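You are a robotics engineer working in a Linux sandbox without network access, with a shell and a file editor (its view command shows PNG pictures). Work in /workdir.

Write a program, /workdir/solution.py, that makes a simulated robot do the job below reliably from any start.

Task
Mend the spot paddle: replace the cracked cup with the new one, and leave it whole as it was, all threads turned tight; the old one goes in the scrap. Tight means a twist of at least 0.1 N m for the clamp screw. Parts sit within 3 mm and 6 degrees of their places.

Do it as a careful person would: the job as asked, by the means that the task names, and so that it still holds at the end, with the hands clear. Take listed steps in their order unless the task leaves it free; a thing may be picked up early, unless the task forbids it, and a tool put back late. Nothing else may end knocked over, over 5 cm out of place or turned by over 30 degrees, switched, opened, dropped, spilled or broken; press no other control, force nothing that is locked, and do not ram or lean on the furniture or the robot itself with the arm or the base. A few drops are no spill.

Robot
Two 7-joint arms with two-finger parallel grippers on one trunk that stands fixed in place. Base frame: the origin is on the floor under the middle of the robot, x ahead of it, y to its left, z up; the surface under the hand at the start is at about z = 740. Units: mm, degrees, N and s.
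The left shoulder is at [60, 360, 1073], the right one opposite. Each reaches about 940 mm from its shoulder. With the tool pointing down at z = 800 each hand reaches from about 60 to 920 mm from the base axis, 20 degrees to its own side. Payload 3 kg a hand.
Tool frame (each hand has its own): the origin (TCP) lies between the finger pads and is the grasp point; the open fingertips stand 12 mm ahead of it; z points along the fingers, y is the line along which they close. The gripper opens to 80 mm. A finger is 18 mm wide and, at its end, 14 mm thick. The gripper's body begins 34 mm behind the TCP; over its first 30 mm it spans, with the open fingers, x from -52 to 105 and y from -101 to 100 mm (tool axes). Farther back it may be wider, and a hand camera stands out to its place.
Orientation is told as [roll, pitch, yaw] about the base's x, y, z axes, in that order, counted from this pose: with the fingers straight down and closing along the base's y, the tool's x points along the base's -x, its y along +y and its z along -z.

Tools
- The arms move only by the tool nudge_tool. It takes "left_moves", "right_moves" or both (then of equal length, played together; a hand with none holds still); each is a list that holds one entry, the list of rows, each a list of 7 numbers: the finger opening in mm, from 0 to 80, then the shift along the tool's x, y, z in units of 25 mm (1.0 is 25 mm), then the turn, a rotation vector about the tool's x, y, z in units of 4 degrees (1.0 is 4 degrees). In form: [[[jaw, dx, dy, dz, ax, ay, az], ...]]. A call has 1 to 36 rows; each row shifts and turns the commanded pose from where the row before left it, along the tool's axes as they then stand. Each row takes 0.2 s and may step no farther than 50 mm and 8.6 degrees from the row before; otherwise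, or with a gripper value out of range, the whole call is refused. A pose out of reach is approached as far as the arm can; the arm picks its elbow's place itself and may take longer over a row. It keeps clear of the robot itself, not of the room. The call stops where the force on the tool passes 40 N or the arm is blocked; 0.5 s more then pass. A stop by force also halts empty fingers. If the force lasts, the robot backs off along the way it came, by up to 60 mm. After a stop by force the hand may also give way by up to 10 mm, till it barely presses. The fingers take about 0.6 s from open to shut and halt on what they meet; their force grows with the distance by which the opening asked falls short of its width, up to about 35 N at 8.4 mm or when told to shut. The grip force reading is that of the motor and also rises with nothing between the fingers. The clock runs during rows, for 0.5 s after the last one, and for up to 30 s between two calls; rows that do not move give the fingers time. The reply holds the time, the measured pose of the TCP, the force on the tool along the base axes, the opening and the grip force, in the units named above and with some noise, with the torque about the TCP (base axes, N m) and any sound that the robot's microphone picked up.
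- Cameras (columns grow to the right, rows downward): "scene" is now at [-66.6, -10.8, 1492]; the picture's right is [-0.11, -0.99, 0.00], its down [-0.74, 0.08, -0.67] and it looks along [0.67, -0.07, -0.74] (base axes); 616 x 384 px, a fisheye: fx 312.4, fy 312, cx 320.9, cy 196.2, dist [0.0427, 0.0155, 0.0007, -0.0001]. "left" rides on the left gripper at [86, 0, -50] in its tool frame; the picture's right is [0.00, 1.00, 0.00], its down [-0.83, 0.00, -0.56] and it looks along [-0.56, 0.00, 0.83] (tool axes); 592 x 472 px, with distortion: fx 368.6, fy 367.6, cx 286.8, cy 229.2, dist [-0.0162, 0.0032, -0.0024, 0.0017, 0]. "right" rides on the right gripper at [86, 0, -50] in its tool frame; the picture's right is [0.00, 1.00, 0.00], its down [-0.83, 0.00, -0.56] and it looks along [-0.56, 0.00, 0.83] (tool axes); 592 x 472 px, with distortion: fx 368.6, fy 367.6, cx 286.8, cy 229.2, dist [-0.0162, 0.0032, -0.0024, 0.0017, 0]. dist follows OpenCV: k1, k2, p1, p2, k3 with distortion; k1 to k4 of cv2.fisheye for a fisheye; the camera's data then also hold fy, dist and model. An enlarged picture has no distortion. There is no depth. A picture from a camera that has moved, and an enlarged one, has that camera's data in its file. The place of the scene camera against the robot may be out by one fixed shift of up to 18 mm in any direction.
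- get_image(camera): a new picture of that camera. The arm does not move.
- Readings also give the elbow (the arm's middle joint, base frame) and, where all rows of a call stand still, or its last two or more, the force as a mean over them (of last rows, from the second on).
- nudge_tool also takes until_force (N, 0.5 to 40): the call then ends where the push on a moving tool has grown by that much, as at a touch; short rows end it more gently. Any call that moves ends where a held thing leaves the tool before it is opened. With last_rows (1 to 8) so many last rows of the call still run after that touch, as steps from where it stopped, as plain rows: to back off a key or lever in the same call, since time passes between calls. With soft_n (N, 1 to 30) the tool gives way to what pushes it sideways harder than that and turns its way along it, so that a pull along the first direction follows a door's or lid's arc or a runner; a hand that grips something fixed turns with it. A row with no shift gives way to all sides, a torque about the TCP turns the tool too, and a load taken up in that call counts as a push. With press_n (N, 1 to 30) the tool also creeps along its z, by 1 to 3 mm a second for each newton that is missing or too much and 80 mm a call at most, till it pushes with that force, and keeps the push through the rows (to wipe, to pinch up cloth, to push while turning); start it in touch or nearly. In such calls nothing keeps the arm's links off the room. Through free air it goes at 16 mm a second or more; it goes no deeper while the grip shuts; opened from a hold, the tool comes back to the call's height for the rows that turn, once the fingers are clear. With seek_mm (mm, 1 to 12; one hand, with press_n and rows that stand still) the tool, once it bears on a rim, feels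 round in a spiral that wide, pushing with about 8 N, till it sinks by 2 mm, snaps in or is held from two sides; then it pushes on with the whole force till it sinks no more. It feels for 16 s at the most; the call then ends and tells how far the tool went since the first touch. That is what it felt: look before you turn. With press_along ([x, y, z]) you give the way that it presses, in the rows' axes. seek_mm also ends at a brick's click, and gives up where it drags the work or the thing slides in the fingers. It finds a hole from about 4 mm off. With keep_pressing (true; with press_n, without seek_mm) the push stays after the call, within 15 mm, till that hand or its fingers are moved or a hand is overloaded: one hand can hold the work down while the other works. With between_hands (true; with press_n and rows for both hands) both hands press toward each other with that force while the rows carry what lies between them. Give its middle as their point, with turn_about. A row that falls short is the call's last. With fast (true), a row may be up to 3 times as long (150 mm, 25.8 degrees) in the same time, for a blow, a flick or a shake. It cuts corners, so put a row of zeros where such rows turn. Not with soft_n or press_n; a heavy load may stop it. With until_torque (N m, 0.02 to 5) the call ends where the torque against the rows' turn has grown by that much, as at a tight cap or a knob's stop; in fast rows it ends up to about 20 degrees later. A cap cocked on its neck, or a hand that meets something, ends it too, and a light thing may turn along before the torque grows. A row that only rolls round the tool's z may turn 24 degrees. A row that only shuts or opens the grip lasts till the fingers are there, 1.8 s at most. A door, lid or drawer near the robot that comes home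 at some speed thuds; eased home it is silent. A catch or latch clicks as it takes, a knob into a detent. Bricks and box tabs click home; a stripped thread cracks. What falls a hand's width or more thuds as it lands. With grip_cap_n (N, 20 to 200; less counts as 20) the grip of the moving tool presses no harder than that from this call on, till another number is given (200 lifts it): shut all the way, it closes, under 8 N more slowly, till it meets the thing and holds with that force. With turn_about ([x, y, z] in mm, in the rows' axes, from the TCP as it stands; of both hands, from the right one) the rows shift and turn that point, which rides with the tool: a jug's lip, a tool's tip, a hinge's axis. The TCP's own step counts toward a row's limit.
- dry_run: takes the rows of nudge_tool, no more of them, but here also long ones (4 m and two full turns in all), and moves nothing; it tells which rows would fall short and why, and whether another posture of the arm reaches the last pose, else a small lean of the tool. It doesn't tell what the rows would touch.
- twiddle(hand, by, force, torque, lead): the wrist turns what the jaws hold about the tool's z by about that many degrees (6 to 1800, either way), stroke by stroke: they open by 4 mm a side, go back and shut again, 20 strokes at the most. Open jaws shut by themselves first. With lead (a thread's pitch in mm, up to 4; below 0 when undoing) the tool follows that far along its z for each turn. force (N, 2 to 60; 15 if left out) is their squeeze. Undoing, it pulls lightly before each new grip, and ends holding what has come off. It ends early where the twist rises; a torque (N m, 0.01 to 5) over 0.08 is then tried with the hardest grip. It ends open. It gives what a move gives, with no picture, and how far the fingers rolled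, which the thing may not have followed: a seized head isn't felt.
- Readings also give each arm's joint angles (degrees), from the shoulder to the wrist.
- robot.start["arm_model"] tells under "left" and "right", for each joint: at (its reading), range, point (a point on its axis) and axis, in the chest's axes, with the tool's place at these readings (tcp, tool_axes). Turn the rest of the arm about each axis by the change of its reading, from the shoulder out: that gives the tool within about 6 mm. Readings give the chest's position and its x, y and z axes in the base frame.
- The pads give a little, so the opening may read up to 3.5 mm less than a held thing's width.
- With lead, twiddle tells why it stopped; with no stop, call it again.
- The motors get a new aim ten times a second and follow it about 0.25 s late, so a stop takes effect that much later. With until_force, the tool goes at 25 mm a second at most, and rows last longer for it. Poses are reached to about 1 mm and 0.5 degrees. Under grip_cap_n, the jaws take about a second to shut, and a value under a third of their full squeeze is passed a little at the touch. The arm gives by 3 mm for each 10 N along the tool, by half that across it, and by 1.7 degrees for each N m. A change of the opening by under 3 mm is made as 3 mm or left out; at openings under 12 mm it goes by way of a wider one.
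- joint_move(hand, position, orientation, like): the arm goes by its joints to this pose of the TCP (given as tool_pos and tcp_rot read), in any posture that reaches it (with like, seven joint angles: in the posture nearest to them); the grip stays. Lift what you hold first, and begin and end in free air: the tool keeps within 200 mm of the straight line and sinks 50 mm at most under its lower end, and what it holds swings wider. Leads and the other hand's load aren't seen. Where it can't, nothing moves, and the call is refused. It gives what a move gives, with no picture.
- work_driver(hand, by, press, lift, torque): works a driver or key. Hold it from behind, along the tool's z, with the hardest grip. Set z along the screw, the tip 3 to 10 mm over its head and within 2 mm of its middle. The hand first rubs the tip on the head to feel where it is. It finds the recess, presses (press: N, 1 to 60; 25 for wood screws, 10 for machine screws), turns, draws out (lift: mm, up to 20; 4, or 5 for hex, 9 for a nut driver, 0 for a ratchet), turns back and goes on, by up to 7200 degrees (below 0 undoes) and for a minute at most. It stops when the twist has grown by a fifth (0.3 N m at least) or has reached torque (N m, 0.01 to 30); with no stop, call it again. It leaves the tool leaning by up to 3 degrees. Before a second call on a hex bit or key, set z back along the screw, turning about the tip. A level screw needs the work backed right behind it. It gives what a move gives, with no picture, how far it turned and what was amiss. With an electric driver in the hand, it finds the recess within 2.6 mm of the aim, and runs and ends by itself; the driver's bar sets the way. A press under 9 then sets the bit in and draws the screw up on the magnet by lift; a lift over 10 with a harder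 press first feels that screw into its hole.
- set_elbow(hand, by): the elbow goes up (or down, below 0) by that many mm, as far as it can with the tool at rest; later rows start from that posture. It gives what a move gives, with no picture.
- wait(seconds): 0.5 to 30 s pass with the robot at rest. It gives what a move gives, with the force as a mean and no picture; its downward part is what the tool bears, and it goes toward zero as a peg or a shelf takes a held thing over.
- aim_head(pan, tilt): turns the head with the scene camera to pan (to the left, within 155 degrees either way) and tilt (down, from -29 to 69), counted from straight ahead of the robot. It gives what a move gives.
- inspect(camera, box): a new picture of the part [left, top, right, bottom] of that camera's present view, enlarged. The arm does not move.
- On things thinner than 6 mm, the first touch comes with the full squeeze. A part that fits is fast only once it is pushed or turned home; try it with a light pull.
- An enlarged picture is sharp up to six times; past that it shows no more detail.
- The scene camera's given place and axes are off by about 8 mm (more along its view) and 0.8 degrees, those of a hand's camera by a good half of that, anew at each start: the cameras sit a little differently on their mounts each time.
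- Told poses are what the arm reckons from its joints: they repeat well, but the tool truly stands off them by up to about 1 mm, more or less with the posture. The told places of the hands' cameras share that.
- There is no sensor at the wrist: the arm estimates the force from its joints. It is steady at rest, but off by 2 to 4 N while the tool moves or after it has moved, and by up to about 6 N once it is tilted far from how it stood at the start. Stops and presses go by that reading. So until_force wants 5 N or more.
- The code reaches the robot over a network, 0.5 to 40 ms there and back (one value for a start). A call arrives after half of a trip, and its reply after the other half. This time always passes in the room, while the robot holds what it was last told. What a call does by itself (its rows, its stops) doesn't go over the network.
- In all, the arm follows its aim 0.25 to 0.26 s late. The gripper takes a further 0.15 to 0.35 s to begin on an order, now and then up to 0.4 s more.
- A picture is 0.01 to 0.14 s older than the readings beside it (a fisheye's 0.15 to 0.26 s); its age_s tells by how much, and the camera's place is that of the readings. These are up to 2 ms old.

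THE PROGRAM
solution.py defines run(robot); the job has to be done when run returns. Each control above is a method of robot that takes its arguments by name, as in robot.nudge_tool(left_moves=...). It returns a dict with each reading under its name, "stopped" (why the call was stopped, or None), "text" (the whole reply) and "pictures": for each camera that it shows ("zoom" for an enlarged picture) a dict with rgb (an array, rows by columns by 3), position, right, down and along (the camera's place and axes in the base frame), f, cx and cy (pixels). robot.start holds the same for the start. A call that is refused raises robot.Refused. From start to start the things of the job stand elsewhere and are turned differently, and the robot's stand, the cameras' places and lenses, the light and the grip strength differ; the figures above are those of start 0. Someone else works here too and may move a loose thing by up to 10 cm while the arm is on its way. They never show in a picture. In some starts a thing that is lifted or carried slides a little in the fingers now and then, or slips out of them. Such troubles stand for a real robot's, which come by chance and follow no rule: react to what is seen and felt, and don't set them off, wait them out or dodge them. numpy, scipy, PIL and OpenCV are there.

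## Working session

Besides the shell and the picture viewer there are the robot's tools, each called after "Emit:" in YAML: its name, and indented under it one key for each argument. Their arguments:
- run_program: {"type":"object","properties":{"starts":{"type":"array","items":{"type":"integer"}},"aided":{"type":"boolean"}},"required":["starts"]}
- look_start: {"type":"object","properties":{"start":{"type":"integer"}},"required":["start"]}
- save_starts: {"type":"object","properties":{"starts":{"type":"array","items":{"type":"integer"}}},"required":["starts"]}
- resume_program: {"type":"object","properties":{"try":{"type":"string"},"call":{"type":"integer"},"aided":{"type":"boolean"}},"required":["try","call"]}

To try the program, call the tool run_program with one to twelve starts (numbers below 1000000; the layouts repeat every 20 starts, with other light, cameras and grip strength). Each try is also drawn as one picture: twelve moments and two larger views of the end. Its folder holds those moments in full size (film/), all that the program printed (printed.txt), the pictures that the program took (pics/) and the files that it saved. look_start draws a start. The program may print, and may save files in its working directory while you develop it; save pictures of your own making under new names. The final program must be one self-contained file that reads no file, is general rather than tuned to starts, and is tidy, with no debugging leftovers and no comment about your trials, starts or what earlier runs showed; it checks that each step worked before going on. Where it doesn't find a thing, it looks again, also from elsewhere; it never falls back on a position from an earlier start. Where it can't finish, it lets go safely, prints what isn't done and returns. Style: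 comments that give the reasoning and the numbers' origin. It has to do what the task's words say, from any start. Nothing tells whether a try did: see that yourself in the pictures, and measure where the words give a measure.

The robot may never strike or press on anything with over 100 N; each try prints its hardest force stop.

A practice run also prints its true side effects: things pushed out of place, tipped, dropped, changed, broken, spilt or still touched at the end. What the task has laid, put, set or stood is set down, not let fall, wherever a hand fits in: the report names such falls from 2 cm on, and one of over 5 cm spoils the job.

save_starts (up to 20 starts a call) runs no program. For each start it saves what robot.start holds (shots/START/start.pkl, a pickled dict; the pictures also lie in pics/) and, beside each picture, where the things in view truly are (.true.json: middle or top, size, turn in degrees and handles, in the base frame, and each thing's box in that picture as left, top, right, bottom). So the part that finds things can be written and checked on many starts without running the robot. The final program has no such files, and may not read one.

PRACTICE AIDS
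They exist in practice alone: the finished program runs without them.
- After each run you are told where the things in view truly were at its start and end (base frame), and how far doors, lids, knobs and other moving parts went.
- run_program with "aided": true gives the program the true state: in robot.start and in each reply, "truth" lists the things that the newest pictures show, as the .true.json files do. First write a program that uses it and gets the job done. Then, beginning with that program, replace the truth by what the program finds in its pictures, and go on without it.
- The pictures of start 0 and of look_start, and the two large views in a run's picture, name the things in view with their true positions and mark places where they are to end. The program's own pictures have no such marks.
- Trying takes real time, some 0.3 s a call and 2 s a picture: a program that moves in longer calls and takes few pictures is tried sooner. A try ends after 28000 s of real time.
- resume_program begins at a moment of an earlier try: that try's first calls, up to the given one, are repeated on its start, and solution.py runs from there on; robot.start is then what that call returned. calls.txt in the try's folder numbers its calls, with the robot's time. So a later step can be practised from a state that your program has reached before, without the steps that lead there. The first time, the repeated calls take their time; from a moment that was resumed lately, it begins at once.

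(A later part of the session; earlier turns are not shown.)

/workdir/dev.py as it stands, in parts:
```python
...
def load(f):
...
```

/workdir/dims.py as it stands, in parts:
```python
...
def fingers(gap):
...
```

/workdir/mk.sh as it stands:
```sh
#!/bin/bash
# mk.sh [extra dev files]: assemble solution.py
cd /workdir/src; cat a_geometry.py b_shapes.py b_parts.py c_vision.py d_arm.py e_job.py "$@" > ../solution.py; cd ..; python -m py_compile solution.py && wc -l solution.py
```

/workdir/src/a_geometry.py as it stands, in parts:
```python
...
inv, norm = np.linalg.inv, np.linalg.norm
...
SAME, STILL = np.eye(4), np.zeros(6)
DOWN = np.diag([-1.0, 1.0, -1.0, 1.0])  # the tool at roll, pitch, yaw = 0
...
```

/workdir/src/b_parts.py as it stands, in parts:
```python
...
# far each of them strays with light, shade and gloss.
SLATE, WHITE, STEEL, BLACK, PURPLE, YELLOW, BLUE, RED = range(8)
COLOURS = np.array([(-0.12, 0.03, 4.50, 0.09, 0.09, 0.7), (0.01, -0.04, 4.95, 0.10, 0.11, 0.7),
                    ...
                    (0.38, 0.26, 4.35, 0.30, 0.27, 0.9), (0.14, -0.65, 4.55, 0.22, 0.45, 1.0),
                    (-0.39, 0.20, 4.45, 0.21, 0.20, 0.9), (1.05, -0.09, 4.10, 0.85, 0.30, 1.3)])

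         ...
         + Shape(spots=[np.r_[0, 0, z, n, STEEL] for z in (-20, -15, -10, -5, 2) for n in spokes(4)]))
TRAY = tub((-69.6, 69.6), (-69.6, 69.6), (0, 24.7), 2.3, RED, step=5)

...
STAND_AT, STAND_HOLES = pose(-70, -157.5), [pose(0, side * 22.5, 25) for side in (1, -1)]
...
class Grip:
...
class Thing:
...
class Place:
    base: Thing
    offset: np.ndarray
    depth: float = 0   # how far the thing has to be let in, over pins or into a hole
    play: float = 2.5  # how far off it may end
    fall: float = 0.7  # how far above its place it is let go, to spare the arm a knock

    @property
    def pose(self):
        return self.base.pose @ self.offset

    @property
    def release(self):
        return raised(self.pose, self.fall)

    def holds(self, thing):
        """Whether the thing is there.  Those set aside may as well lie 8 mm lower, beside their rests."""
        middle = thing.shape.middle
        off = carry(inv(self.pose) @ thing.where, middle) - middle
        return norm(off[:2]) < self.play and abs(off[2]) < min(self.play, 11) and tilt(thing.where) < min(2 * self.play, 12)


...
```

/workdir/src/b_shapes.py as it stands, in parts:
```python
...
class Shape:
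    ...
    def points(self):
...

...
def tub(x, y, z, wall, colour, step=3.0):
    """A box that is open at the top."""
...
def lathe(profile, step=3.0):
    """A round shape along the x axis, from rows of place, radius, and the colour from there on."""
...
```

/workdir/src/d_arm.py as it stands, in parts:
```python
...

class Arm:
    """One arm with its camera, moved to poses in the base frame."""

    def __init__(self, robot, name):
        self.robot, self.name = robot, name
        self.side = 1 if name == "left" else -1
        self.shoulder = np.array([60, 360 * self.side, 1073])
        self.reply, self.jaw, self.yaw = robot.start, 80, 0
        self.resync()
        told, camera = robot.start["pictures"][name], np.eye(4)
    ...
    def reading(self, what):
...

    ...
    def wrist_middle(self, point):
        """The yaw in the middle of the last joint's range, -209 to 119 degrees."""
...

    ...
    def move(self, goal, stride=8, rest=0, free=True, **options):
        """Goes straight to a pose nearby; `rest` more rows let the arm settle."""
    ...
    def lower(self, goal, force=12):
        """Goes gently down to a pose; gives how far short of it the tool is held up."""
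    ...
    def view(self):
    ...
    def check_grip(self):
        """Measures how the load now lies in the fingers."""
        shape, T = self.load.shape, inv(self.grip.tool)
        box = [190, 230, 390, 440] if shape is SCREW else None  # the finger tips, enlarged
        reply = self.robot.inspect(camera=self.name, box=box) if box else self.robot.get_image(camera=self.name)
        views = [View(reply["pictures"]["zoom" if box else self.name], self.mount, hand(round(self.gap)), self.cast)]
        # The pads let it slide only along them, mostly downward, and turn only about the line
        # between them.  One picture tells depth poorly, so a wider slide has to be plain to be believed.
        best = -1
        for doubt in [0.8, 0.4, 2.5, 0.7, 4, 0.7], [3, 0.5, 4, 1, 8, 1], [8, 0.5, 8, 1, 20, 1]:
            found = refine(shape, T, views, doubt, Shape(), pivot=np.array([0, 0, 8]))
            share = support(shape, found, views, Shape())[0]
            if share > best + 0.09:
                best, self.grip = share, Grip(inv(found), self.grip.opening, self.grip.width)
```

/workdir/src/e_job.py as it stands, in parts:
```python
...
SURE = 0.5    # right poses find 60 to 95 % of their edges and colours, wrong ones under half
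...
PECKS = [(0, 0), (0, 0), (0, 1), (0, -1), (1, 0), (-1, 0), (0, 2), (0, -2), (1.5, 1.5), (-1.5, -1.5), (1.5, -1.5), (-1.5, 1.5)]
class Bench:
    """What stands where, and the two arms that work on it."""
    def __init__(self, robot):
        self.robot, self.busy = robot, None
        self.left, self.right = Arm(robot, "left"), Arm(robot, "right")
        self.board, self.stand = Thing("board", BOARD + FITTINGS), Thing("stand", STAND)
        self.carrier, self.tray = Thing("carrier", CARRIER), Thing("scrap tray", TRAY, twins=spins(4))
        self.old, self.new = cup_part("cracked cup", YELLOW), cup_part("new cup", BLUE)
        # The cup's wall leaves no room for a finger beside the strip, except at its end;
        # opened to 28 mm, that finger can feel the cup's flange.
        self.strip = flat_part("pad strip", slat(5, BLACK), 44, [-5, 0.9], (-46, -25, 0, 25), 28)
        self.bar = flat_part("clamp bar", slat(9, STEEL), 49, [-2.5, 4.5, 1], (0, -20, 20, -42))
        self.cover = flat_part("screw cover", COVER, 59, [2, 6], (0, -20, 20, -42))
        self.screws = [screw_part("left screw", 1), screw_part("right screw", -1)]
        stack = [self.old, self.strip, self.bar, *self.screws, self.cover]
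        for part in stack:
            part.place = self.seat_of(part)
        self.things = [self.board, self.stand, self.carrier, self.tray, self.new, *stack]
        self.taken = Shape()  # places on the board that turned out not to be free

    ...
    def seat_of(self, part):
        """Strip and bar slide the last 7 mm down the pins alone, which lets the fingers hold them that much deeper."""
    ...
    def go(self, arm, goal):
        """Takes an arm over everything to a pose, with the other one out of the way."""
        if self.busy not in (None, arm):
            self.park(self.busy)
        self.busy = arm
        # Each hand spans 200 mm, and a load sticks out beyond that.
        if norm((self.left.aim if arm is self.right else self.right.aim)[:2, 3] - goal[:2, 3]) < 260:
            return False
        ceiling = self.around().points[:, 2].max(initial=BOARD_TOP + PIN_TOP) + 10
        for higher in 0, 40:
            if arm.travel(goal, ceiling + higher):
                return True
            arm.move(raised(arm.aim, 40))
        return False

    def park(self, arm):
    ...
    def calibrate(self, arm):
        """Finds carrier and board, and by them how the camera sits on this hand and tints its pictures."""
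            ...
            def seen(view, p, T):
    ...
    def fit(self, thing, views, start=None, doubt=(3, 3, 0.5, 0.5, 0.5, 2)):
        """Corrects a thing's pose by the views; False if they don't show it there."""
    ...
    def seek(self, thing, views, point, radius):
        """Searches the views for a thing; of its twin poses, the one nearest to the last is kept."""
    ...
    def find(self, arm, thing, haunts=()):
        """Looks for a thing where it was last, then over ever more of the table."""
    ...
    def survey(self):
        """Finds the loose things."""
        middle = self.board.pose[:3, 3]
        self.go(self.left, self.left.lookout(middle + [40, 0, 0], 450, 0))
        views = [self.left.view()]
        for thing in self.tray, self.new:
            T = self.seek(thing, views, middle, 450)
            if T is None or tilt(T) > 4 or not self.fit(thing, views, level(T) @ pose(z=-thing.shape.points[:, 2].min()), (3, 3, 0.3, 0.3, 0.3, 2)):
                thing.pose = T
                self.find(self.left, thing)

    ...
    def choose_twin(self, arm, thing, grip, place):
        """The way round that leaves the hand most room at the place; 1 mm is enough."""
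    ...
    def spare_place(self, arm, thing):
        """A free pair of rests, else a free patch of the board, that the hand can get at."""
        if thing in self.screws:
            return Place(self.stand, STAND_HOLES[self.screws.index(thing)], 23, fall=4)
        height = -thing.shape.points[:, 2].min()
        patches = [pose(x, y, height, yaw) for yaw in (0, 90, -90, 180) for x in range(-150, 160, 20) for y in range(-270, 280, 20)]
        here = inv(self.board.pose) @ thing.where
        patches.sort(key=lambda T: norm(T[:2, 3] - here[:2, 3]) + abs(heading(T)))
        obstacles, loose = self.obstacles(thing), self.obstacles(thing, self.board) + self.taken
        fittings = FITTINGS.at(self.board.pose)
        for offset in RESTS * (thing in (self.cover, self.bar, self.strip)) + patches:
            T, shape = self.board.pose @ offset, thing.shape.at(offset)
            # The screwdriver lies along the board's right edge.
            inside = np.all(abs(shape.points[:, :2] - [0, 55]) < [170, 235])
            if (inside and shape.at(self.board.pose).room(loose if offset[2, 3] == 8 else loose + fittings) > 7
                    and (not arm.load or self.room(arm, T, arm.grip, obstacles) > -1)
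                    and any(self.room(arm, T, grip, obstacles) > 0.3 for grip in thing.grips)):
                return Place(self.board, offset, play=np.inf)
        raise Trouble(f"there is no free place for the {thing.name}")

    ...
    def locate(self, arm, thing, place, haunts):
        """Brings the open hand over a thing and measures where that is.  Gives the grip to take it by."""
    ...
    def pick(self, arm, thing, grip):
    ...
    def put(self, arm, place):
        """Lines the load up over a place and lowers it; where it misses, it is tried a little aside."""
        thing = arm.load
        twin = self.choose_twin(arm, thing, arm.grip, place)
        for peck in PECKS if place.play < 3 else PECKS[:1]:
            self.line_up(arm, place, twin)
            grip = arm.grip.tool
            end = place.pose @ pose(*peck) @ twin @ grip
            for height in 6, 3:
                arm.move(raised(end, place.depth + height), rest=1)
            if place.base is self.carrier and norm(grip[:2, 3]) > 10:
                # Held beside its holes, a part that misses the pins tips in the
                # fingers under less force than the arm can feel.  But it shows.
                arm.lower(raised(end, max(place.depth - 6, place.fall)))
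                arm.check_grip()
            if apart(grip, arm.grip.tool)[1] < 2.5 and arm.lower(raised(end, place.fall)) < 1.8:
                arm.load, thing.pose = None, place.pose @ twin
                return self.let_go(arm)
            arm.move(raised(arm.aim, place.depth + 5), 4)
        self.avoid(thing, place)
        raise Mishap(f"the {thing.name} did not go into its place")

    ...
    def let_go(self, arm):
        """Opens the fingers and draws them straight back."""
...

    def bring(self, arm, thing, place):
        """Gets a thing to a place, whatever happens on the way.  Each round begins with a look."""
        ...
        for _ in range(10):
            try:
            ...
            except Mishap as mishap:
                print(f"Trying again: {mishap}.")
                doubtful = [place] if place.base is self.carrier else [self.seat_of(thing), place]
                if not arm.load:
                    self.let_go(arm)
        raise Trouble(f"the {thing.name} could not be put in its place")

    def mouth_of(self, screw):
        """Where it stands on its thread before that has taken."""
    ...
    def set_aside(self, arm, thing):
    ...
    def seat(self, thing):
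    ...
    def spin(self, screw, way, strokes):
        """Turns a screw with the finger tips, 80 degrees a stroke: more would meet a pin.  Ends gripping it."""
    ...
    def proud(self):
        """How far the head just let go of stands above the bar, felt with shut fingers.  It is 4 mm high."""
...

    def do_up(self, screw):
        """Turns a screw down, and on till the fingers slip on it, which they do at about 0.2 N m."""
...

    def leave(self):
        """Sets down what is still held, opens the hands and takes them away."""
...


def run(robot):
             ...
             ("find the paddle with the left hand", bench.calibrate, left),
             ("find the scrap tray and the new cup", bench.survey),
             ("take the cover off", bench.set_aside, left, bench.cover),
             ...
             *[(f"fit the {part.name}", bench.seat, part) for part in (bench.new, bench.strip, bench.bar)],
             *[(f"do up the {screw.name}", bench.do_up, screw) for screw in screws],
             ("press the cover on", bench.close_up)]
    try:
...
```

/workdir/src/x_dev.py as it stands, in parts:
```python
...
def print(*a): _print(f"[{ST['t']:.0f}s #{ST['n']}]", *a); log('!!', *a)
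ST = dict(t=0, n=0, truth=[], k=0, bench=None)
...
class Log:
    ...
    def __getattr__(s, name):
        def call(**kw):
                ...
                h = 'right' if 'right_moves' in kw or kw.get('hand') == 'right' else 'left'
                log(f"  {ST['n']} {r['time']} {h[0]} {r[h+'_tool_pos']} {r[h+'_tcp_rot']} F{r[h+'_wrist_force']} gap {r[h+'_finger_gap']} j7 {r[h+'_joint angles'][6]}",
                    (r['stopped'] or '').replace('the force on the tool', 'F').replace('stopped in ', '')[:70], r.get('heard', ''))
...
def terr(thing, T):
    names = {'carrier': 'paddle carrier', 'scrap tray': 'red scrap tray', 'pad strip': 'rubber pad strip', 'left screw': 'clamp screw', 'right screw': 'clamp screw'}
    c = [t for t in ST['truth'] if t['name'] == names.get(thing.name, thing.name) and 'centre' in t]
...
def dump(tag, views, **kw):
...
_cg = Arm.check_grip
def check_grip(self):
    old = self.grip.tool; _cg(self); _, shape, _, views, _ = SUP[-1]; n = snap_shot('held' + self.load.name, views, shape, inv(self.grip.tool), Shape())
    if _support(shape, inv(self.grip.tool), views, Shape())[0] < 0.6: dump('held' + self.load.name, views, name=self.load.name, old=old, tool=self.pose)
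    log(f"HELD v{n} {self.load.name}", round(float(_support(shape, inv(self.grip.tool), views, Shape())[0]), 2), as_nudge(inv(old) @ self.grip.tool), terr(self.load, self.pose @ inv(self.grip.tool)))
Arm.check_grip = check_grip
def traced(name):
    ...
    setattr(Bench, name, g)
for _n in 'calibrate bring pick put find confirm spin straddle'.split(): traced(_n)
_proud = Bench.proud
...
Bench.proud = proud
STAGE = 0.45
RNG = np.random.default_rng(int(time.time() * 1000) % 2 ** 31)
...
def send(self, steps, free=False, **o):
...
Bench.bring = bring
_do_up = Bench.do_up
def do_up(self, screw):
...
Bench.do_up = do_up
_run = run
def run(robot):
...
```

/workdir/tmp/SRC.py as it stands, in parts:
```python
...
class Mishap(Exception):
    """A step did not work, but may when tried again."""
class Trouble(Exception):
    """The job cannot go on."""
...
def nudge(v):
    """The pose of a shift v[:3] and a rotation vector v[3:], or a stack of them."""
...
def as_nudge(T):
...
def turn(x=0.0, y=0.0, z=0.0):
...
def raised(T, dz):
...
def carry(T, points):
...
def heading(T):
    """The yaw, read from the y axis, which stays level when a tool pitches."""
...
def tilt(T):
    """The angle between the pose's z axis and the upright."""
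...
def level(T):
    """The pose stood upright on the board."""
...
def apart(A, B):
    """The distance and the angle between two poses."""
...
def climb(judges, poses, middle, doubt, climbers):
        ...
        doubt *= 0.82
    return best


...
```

View /workdir/tmp/m.png

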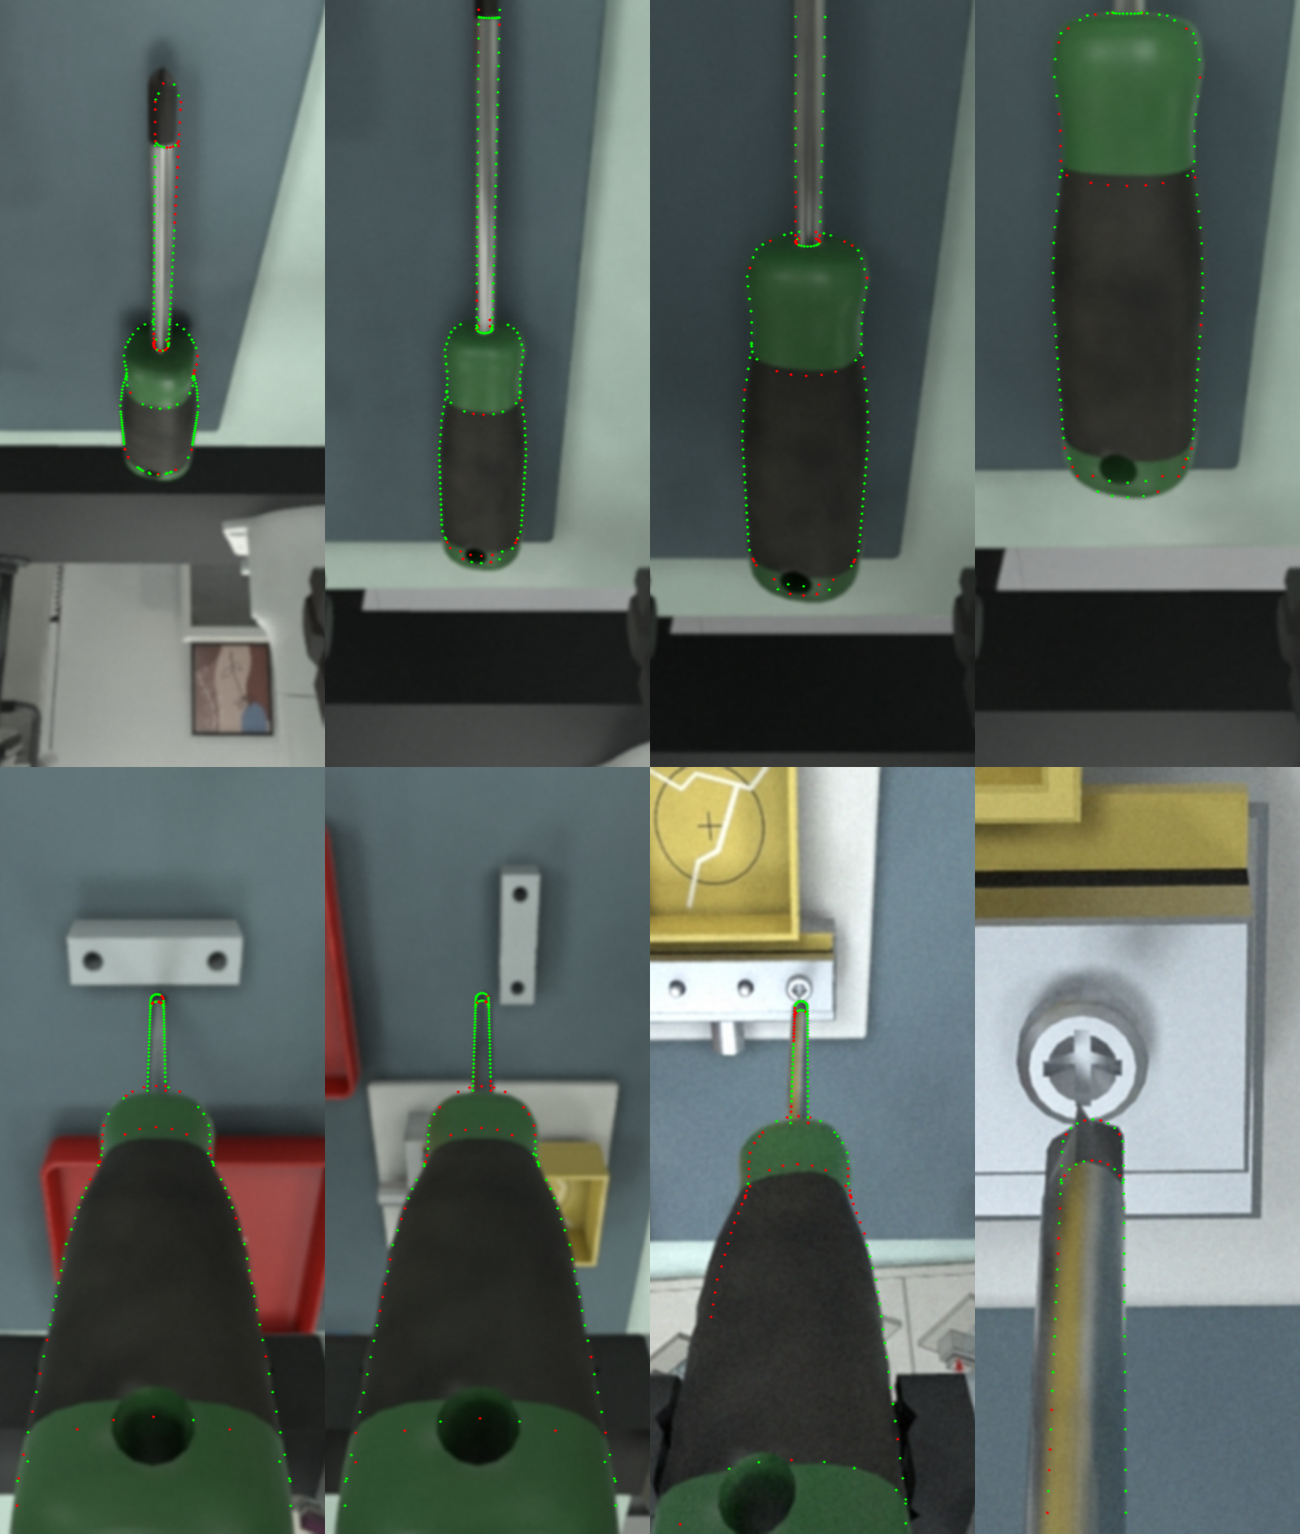

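```bash
cd /workdir && python - <<'E'
import re
def sub(f,a,b,n=1):
    s=open(f).read(); assert s.count(a)>=1,(f,a); open(f,'w').write(s.replace(a,b) if n==0 else s.replace(a,b,n))
P='src/b_parts.py'
sub(P,"SLATE, WHITE, STEEL, BLACK, PURPLE, YELLOW, BLUE, RED = range(8)","SLATE, WHITE, STEEL, BLACK, PURPLE, YELLOW, BLUE, RED, GREEN, GREY = range(10)")
sub(P,"(1.05, -0.09, 4.10, 0.85, 0.30, 1.3)])","(1.05, -0.09, 4.10, 0.85, 0.30, 1.3),\n                    (-0.46, -0.38, 4.15, 0.30, 0.30, 0.9), (0.01, -0.05, 3.80, 0.15, 0.15, 0.8)])")
sub(P,"TRAY = tub(","""# The screwdriver's origin is 23 mm from its handle's end, which can so swing through under the palm.
TIP = 181
BLADE = [(81, 2.9, STEEL), (167, 2.9, BLACK), (176, 2.9, BLACK), (TIP, 0.8, BLACK)]
DRIVER = lathe([(-23, 3, GREEN), (-21.5, 10, GREEN), (-17.5, 14.5, GREEN), (-11, 16, GREY), (30, 16, GREY), (43, 14.8, GREY),
                (56, 12.6, GREEN), (64, 12.2, GREEN), (73, 12.8, GREEN), (78, 11.2, GREEN), (80.5, 7, GREEN), *BLADE])
TRAY = tub(""")
sub(P,"""    fall: float = 0.7  # how far above its place it is let go, to spare the arm a knock
""","""    fall: float = 0.7  # how far above its place it is let go, to spare the arm a knock
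    turn: float = 180  # how far it may end turned
""")
sub(P,"""        return norm(off[:2]) < self.play and abs(off[2]) < min(self.play, 11) and tilt(thing.where) < min(2 * self.play, 12)
""","""        return (norm(off[:2]) < self.play and abs(off[2]) < min(self.play, 11)
                and tilt(thing.where) < min(2 * self.play, 12) and apart(self.pose, thing.where)[1] <= self.turn)
""")
open(P,'a').write('''

def screwdriver():
    """It is taken across its handle; for work, at the end of that."""
    grips = [Grip(pose(x, 0, 0, yaw) @ DOWN, 50, 33.5) for x in (0, 20, 40) for yaw in (0, 180)]
    return Thing("screwdriver", DRIVER, grips, lies=[turn(y=angle) for angle in (0, 0, 0, 10, -10, -25)])
''')
A='src/d_arm.py'
sub(A,'''    def check_grip(self):
        """Measures how the load now lies in the fingers."""
        shape, T = self.load.shape, inv(self.grip.tool)
''','''    def check_grip(self, shape=None, doubts=SLIDES):
        """Measures how the load, or this part of it, now lies in the fingers.  Gives the share of its edges that are seen."""
        shape, T = shape or self.load.shape, inv(self.grip.tool)
''')
sub(A,'''        # The pads let it slide only along them, mostly downward, and turn only about the line
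        # between them.  One picture tells depth poorly, so a wider slide has to be plain to be believed.
        best = -1
        for doubt in [0.8, 0.4, 2.5, 0.7, 4, 0.7], [3, 0.5, 4, 1, 8, 1], [8, 0.5, 8, 1, 20, 1]:
''','''        # One picture tells depth poorly, so a wider slide has to be plain to be believed.
        best = -1
        for doubt in doubts:
''')
open(A,'a').write("        return best\n")
sub(A,'''class Arm:
''','''# The pads let a thing slide only along them, mostly downward, and turn only about the line between them.
SLIDES = [0.8, 0.4, 2.5, 0.7, 4, 0.7], [3, 0.5, 4, 1, 8, 1], [8, 0.5, 8, 1, 20, 1]


class Arm:
''')
J='src/e_job.py'
sub(J,"""        self.things = [self.board, self.stand, self.carrier, self.tray, self.new, *stack]
""","""        self.driver, self.home = screwdriver(), None
        self.things = [self.board, self.stand, self.carrier, self.tray, self.driver, self.new, *stack]
""")
sub(J,"""            return False
        thing.pose, thing.lost = T, False
""","""            return False
        if thing is self.driver:  # it is round, so its roll means nothing
            T = T @ turn(x=-np.degrees(np.arctan2(T[2, 1], T[2, 2])))
        thing.pose, thing.lost = T, False
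""")
sub(J,"for thing in self.tray, self.new:\n            T = self.seek(thing, views, middle, 450)\n            if T is None or tilt(T) > 4 or","for thing in self.tray, self.new, self.driver:\n            T = self.seek(thing, views, middle, 450)\n            if T is None or")
sub(J,"""            return Place(self.stand, STAND_HOLES[self.screws.index(thing)], 23, fall=4)
""","""            return Place(self.stand, STAND_HOLES[self.screws.index(thing)], 23, fall=4)
        if thing is self.driver:
            return self.home
""")
sub(J,"""            # The screwdriver lies along the board's right edge.
            inside = np.all(abs(shape.points[:, :2] - [0, 55]) < [170, 235])
""","""            inside = np.all(abs(shape.points[:, :2]) < [170, 290])
""")
sub(J,"""        thing = arm.load
        twin = self.choose_twin(arm, thing, arm.grip, place)
""","""        thing = arm.load
        if thing is self.driver:
            return self.lay_down()
        twin = self.choose_twin(arm, thing, arm.grip, place)
""")
sub(J,"""                print(f"Trying again: {mishap}.")
                doubtful = [place] if place.base is self.carrier else [self.seat_of(thing), place]
                if not arm.load:
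                    self.let_go(arm)
""","""                self.recover(arm, mishap)
                doubtful = [place] if place.base is self.carrier or thing is self.driver else [self.seat_of(thing), place]
""")
sub(J,"""    def bring(self, arm, thing, place):""","""    def recover(self, arm, mishap):
        print(f"Trying again: {mishap}.")
        if not arm.load:
            self.let_go(arm)

    def bring(self, arm, thing, place):""")
s=open(J).read()
a=s.index("    def do_up(self, screw):"); b=s.index("    def leave(self):")
s=s[:a]+'''    def run_in(self, screw):
        """Turns a screw down onto the bar with the finger tips."""
        self.bring(self.right, screw, self.mouth_of(screw))
        for strokes in 21, 9, 9, 9:
            self.spin(screw, 1, strokes)
            if self.proud() < 1:
                screw.place = self.seat_of(screw)
                return
        raise Trouble(f"the {screw.name} did not go down")

    # ------------------------------------------------------ the screwdriver

    def swing(self, angle, rise):
        """Turns the screwdriver about its tip, which is held up; it pivots between the pads as the hand comes upright."""
        arm = self.right
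        start, hinge = arm.aim, arm.aim @ inv(arm.grip.tool) @ pose(TIP)
        lean = as_nudge(inv(start) @ pose(*start[:3, 3], heading(start)) @ DOWN)
        for t in np.linspace(0.1, 1, 10):
            T = raised(hinge @ turn(y=t * angle) @ pose(-TIP), t * rise)
            goal = start @ nudge(t * lean)
            goal[:3, 3] = carry(T, arm.grip.tool[:3, 3])
            if not arm.move(goal, 6, free=False):
                break
        arm.grip = Grip(inv(T) @ arm.aim, arm.grip.opening, arm.grip.width)

    def stand_up(self):
        """Gets the screwdriver, which was picked up lying, in line with the fingers.

        Its tip is led along the board, 30 degrees downward, into the corner at
        the stand's far side.  That holds it, and 5 N turn it in the grip.
        """
        arm = self.right
        corner = self.stand.pose @ pose(8.5 + 2, 0, 2, 180)
        near, there = (corner @ pose(-back) @ turn(y=30) @ pose(-TIP) @ arm.grip.tool for back in (15, 0))
        if not self.go(arm, raised(near, 35)):
            raise Mishap("the hand did not get the screwdriver to the stand")
        arm.move(raised(near, -2), 3, free=False)
        arm.move(there, 3, free=False)
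        self.swing(60, 6)
        arm.move(pose(6) @ arm.aim)

    def lay_down(self):
        """Sets the tip down, 65 degrees steep at most, and lowers the handle about it."""
        arm = self.right
        self.go(arm, raised(self.home.pose, 200) @ turn(z=90 - 90 * np.sign(arm.grip.tool[1, 1])) @ DOWN)
        arm.check_grip()
        along = inv(arm.grip.tool)[:3, 0]
        # Lying on its tip, the handle's middle is 2 mm above the board at 5 degrees.
        steep = np.clip(np.degrees(np.arctan2(along[2], abs(along[0]))), 5, 65)
        goal = self.home.pose @ pose(TIP, 0, -14) @ turn(y=steep) @ pose(-TIP) @ arm.grip.tool
        if not self.go(arm, raised(goal, 20)):
            raise Mishap("the hand did not get the screwdriver to its place")
        arm.move(goal, 2, free=False)
        self.swing(5 - steep, 0)
        arm.lower(raised(arm.aim, -1.5))
        arm.load, self.driver.pose = None, self.home.pose
        self.let_go(arm)

    def poise(self, point, height, yaw):
        """The hand's pose, at that yaw, that has the screwdriver upright over a point of the carrier."""
        tool = turn(y=90) @ pose(-TIP) @ self.right.grip.tool
        return raised(pose(*carry(self.carrier.pose, np.array(point)), yaw - heading(tool)) @ tool, height)

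    def gauge(self, yaw):
        """One picture doesn't tell how far the tip stands out, so that is felt on the middle of the bar."""
        arm, bar = self.right, (0, 0, 58)
        self.go(arm, self.poise(bar, 25, yaw))
        if arm.check_grip() < SURE or tilt(self.poise(bar, 0, yaw)) < 165:
            raise Mishap("the screwdriver is not in line with the fingers")
        if not self.fit(self.carrier, [arm.view()]):
            self.carrier.lost = True
            raise Mishap("the carrier is not where it was")
        arm.move(self.poise(bar, 12, yaw))
        longer = arm.lower(self.poise(bar, -12, yaw)) - 12
        arm.grip.tool = pose(-longer) @ arm.grip.tool
        arm.move(self.poise(bar, 12, yaw), 4)

    def drive(self, screw, way):
        """Tightens a screw to 0.3 N m, or (way -1) breaks it loose.

        The bit drops into the cross within 90 degrees, and 45 more from the
        seat make that twist.  The threads bear three times as much.
        """
        arm = self.right
        yaw = arm.wrist_middle(self.carrier.pose[:3, 3]) + 90 * way

        def twist(angle):
            about_bit = inv(arm.grip.tool) @ turn(x=way * angle / 3) @ arm.grip.tool
            arm.send([(0, as_nudge(about_bit))] * 3)
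            return way * arm.reading("wrist_torque")[2]
        for peck in PECKS:
            self.gauge(yaw)
            head = screw.seat[:3, 3] + [*peck, 4]
            self.go(arm, self.poise(head, 7, yaw))
            arm.check_grip(lathe(BLADE), [[1, 0.5, 0.1, 0.5, 1, 0.1]])
            self.fit(self.carrier, [arm.view()], doubt=(0.6, 0.6, 0.2, 0.1, 0.1, 0.4))
            arm.move(self.poise(head, 3, yaw), rest=1)
            # The cross is 3 mm deep, and 3 mm more press with 10 N.
            arm.move(self.poise(head, -6, yaw), 1, free=False)
            # The wrist's estimate of the twist drifts by 0.1 N m, so it is read against
            # that with the bit eased back by 3 degrees, which is within its play.
            tight = any(twist(15) - twist(-3) > 0.3 and way > 0 for _ in range(15))
            arm.move(raised(arm.aim, 20), 3)
            if tight or way < 0:
                return
        raise Trouble(f"the {screw.name} did not get tight")

    def use_driver(self, screws, way):
        """Fetches the screwdriver, works these screws, and lays it back where it was taken from."""
        arm, driver, screws = self.right, self.driver, list(screws)
        for _ in range(6):
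            try:
                if self.carrier.lost:
                    self.find(arm, self.carrier)
                grip = self.locate(arm, driver, self.home or Place(driver, SAME), ())
                self.home = self.home or Place(self.board, inv(self.board.pose) @ level(driver.pose) @ pose(z=16), play=15, turn=10)
                self.pick(arm, driver, grip)
                self.stand_up()
                while screws:
                    self.drive(screws[0], way)
                    screws.pop(0)
            except Mishap as mishap:
                self.recover(arm, mishap)
            if self.home:
                self.bring(arm, driver, self.home)
            if not screws:
                return
        raise Trouble("the screwdriver could not be worked")

'''+s[b:]
s=s.replace('''             *[(f"do up the {screw.name}", bench.do_up, screw) for screw in screws],
''','''             *[(f"run the {screw.name} in", bench.run_in, screw) for screw in screws],
             ("tighten the screws", bench.use_driver, screws, 1),
''').replace('"find the scrap tray and the new cup"','"find the scrap tray, the new cup and the screwdriver"')
open(J,'w').write(s)
X='src/x_dev.py'
s=open(X).read()
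a=s.index("_do_up = Bench.do_up"); b=s.index("_run = run")
s=s[:a]+s[b:]
s=s.replace("STAGE = 0.45","STAGE = 0").replace("'right screw': 'clamp screw'}","'right screw': 'clamp screw', 'screwdriver': 'cross screwdriver'}")
s=s.replace("def check_grip(self):\n    old = self.grip.tool; _cg(self);","def check_grip(self, *a):\n    old = self.grip.tool; r = _cg(self, *a);").replace("terr(self.load, self.pose @ inv(self.grip.tool)))\n","terr(self.load, self.pose @ inv(self.grip.tool)), *(['tip', carry(inv(self.grip.tool), np.array([TIP, 0, 0])), 'grasp', inv(self.grip.tool)[:3, 3]] if self.load.name == 'screwdriver' else []))\n    return r\n")
s=s.replace("< 0.6: dump('held'","< 0.6 or self.load.name == 'screwdriver': dump('held'")
s=s.replace("confirm spin straddle'","confirm spin straddle stand_up lay_down gauge drive use_driver'")
s=s.replace("""gap {r[h+'_finger_gap']} j7""","""T{r[h+'_wrist_torque'][2]} {[t['yaw'] for t in ST['truth'] if t['name'] == 'clamp screw']} gap {r[h+'_finger_gap']} j7""")
open(X,'w').write(s)
open('src/y_short.py','w').write('''
def _run(robot):
    b = Bench(robot); b.park(b.left); b.calibrate(b.right); b.calibrate(b.left); b.survey(); b.set_aside(b.left, b.cover)
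    try: b.use_driver(b.screws, 1)
    finally: b.leave()
''')
E
./mk.sh x_dev.py y_short.py
```

```text
1573 solution.py
```

Emit:
run_program:
  starts: [200,203]
  aided: true

```text
start 200: the program ran to its end; ended at 309 s after 192 calls; force stops 1, the hardest at 40 N; side effects: none; picture: runs/038_start200/film.png
truly, at the start (base frame, mm): new cup middle [595.0, 250.0, 765.0], turned -90.0 degrees; rubber pad strip middle [455.0, 50.0, 794.0], turned -90.0 degrees; clamp bar middle [455.0, 50.0, 801.0], turned -90.0 degrees; screw cover middle [455.0, 50.0, 813.0], turned -90.0 degrees; cracked cup middle [414.0, 50.0, 783.0], turned -90.0 degrees; scrap top [575.0, -90.0, 752.0], turned -90.0 degrees; red scrap tray middle [575.0, -90.0, 760.0], turned -90.0 degrees; cross screwdriver middle [435.0, -208.0, 763.0], turned 0.0 degrees; paddle carrier middle [427.0, 50.0, 780.0], turned -90.0 degrees; spot paddle board middle [485.0, 50.0, 756.0], turned -90.0 degrees; spot paddle leaflet middle [786.0, 60.0, 873.0], turned -86.0 degrees
truly, at the end (base frame, mm): new cup middle [595.0, 250.0, 765.0], turned -90.0 degrees; clamp bar middle [455.0, 51.0, 801.0], turned -90.0 degrees; screw cover middle [363.0, 240.0, 762.0], turned -90.0 degrees; cracked cup middle [414.0, 50.0, 783.0], turned -90.0 degrees; scrap top [575.0, -90.0, 752.0], turned -90.0 degrees; sponge middle [640.0, 820.0, 820.0]
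[82s #46] Trying again: the fingers missed the screwdriver.
[108s #62] Trying again: the screwdriver slipped out of the fingers.
cpu 15

start 203: the program ran to its end; ended at 333 s after 209 calls; force stops 0; side effects: none; picture: runs/038_start203/film.png
truly, at the start (base frame, mm): new cup middle [523.0, 139.0, 765.0], turned -83.0 degrees; clamp bar middle [405.0, 0.0, 801.0], turned -90.0 degrees; screw cover middle [405.0, 0.0, 813.0], turned -90.0 degrees; cracked cup middle [364.0, 0.0, 783.0], turned -90.0 degrees; scrap top [525.0, -140.0, 752.0], turned -90.0 degrees; red scrap tray middle [525.0, -140.0, 760.0], turned -90.0 degrees; cross screwdriver middle [385.0, -258.0, 763.0], turned 0.0 degrees; spot paddle leaflet middle [745.0, -25.0, 873.0], turned -85.0 degrees; spot paddle board middle [435.0, 0.0, 756.0], turned -90.0 degrees; paddle carrier middle [377.0, 0.0, 780.0], turned -90.0 degrees
truly, at the end (base frame, mm): new cup middle [523.0, 139.0, 765.0], turned -83.0 degrees; clamp bar middle [405.0, 0.0, 801.0], turned -90.0 degrees; screw cover middle [313.0, 190.0, 762.0], turned -90.0 degrees; cracked cup middle [364.0, 0.0, 783.0], turned -90.0 degrees; scrap top [525.0, -140.0, 752.0], turned -90.0 degrees; sponge middle [590.0, 770.0, 820.0]
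truly, parts that move: disinfectant spray trigger turns from 0 (shut) to 22 (open) degrees: -0 at the start, -0 to -0 on the way, -0 at the end
[160s #102] Trying again: the screwdriver slipped out of the fingers.
[200s #124] Trying again: the fingers missed the screwdriver.
[215s #134] Trying again: the fingers missed the screwdriver.
[230s #144] Trying again: the fingers missed the screwdriver.
[246s #154] Trying again: the fingers missed the screwdriver.
[260s #164] Trying again: the fingers missed the screwdriver.
[276s #174] Trying again: the fingers missed the screwdriver.
[291s #184] Trying again: the fingers missed the screwdriver.
[306s #194] Trying again: the fingers missed the screwdriver.
[321s #204] Trying again: the fingers missed the screwdriver.
~~~~~~~~^^^^^^^^^^^^^^^^^^^^^^^^
  File "solution.py", line 1561, in bring
    def bring(self, *a): ST['fresh'] = True; return _bring(self, *a)
                                                    ~~~~~~^^^^^^^^^^
  File "solution.py", line 1540, in g
    log(f"> {name}", *[x.name if hasattr(x, 'name') else f"{x.base.name} {as_nudge(x.offset)}" if isinstance(x, Place) else as_nudge(x.tool) if isinstance(x, Grip) else x for x in a if not isinstance(x, list)]); return f(self, *a, **k)
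                                                                                                                                                                                                                           ~^^^^^^^^^^^^^^^
  File "solution.py", line 1202, in bring
    raise Trouble(f"the {thing.name} could not be put in its place")
<run_path>.Trouble: the screwdriver could not be put in its place

cpu 16
```

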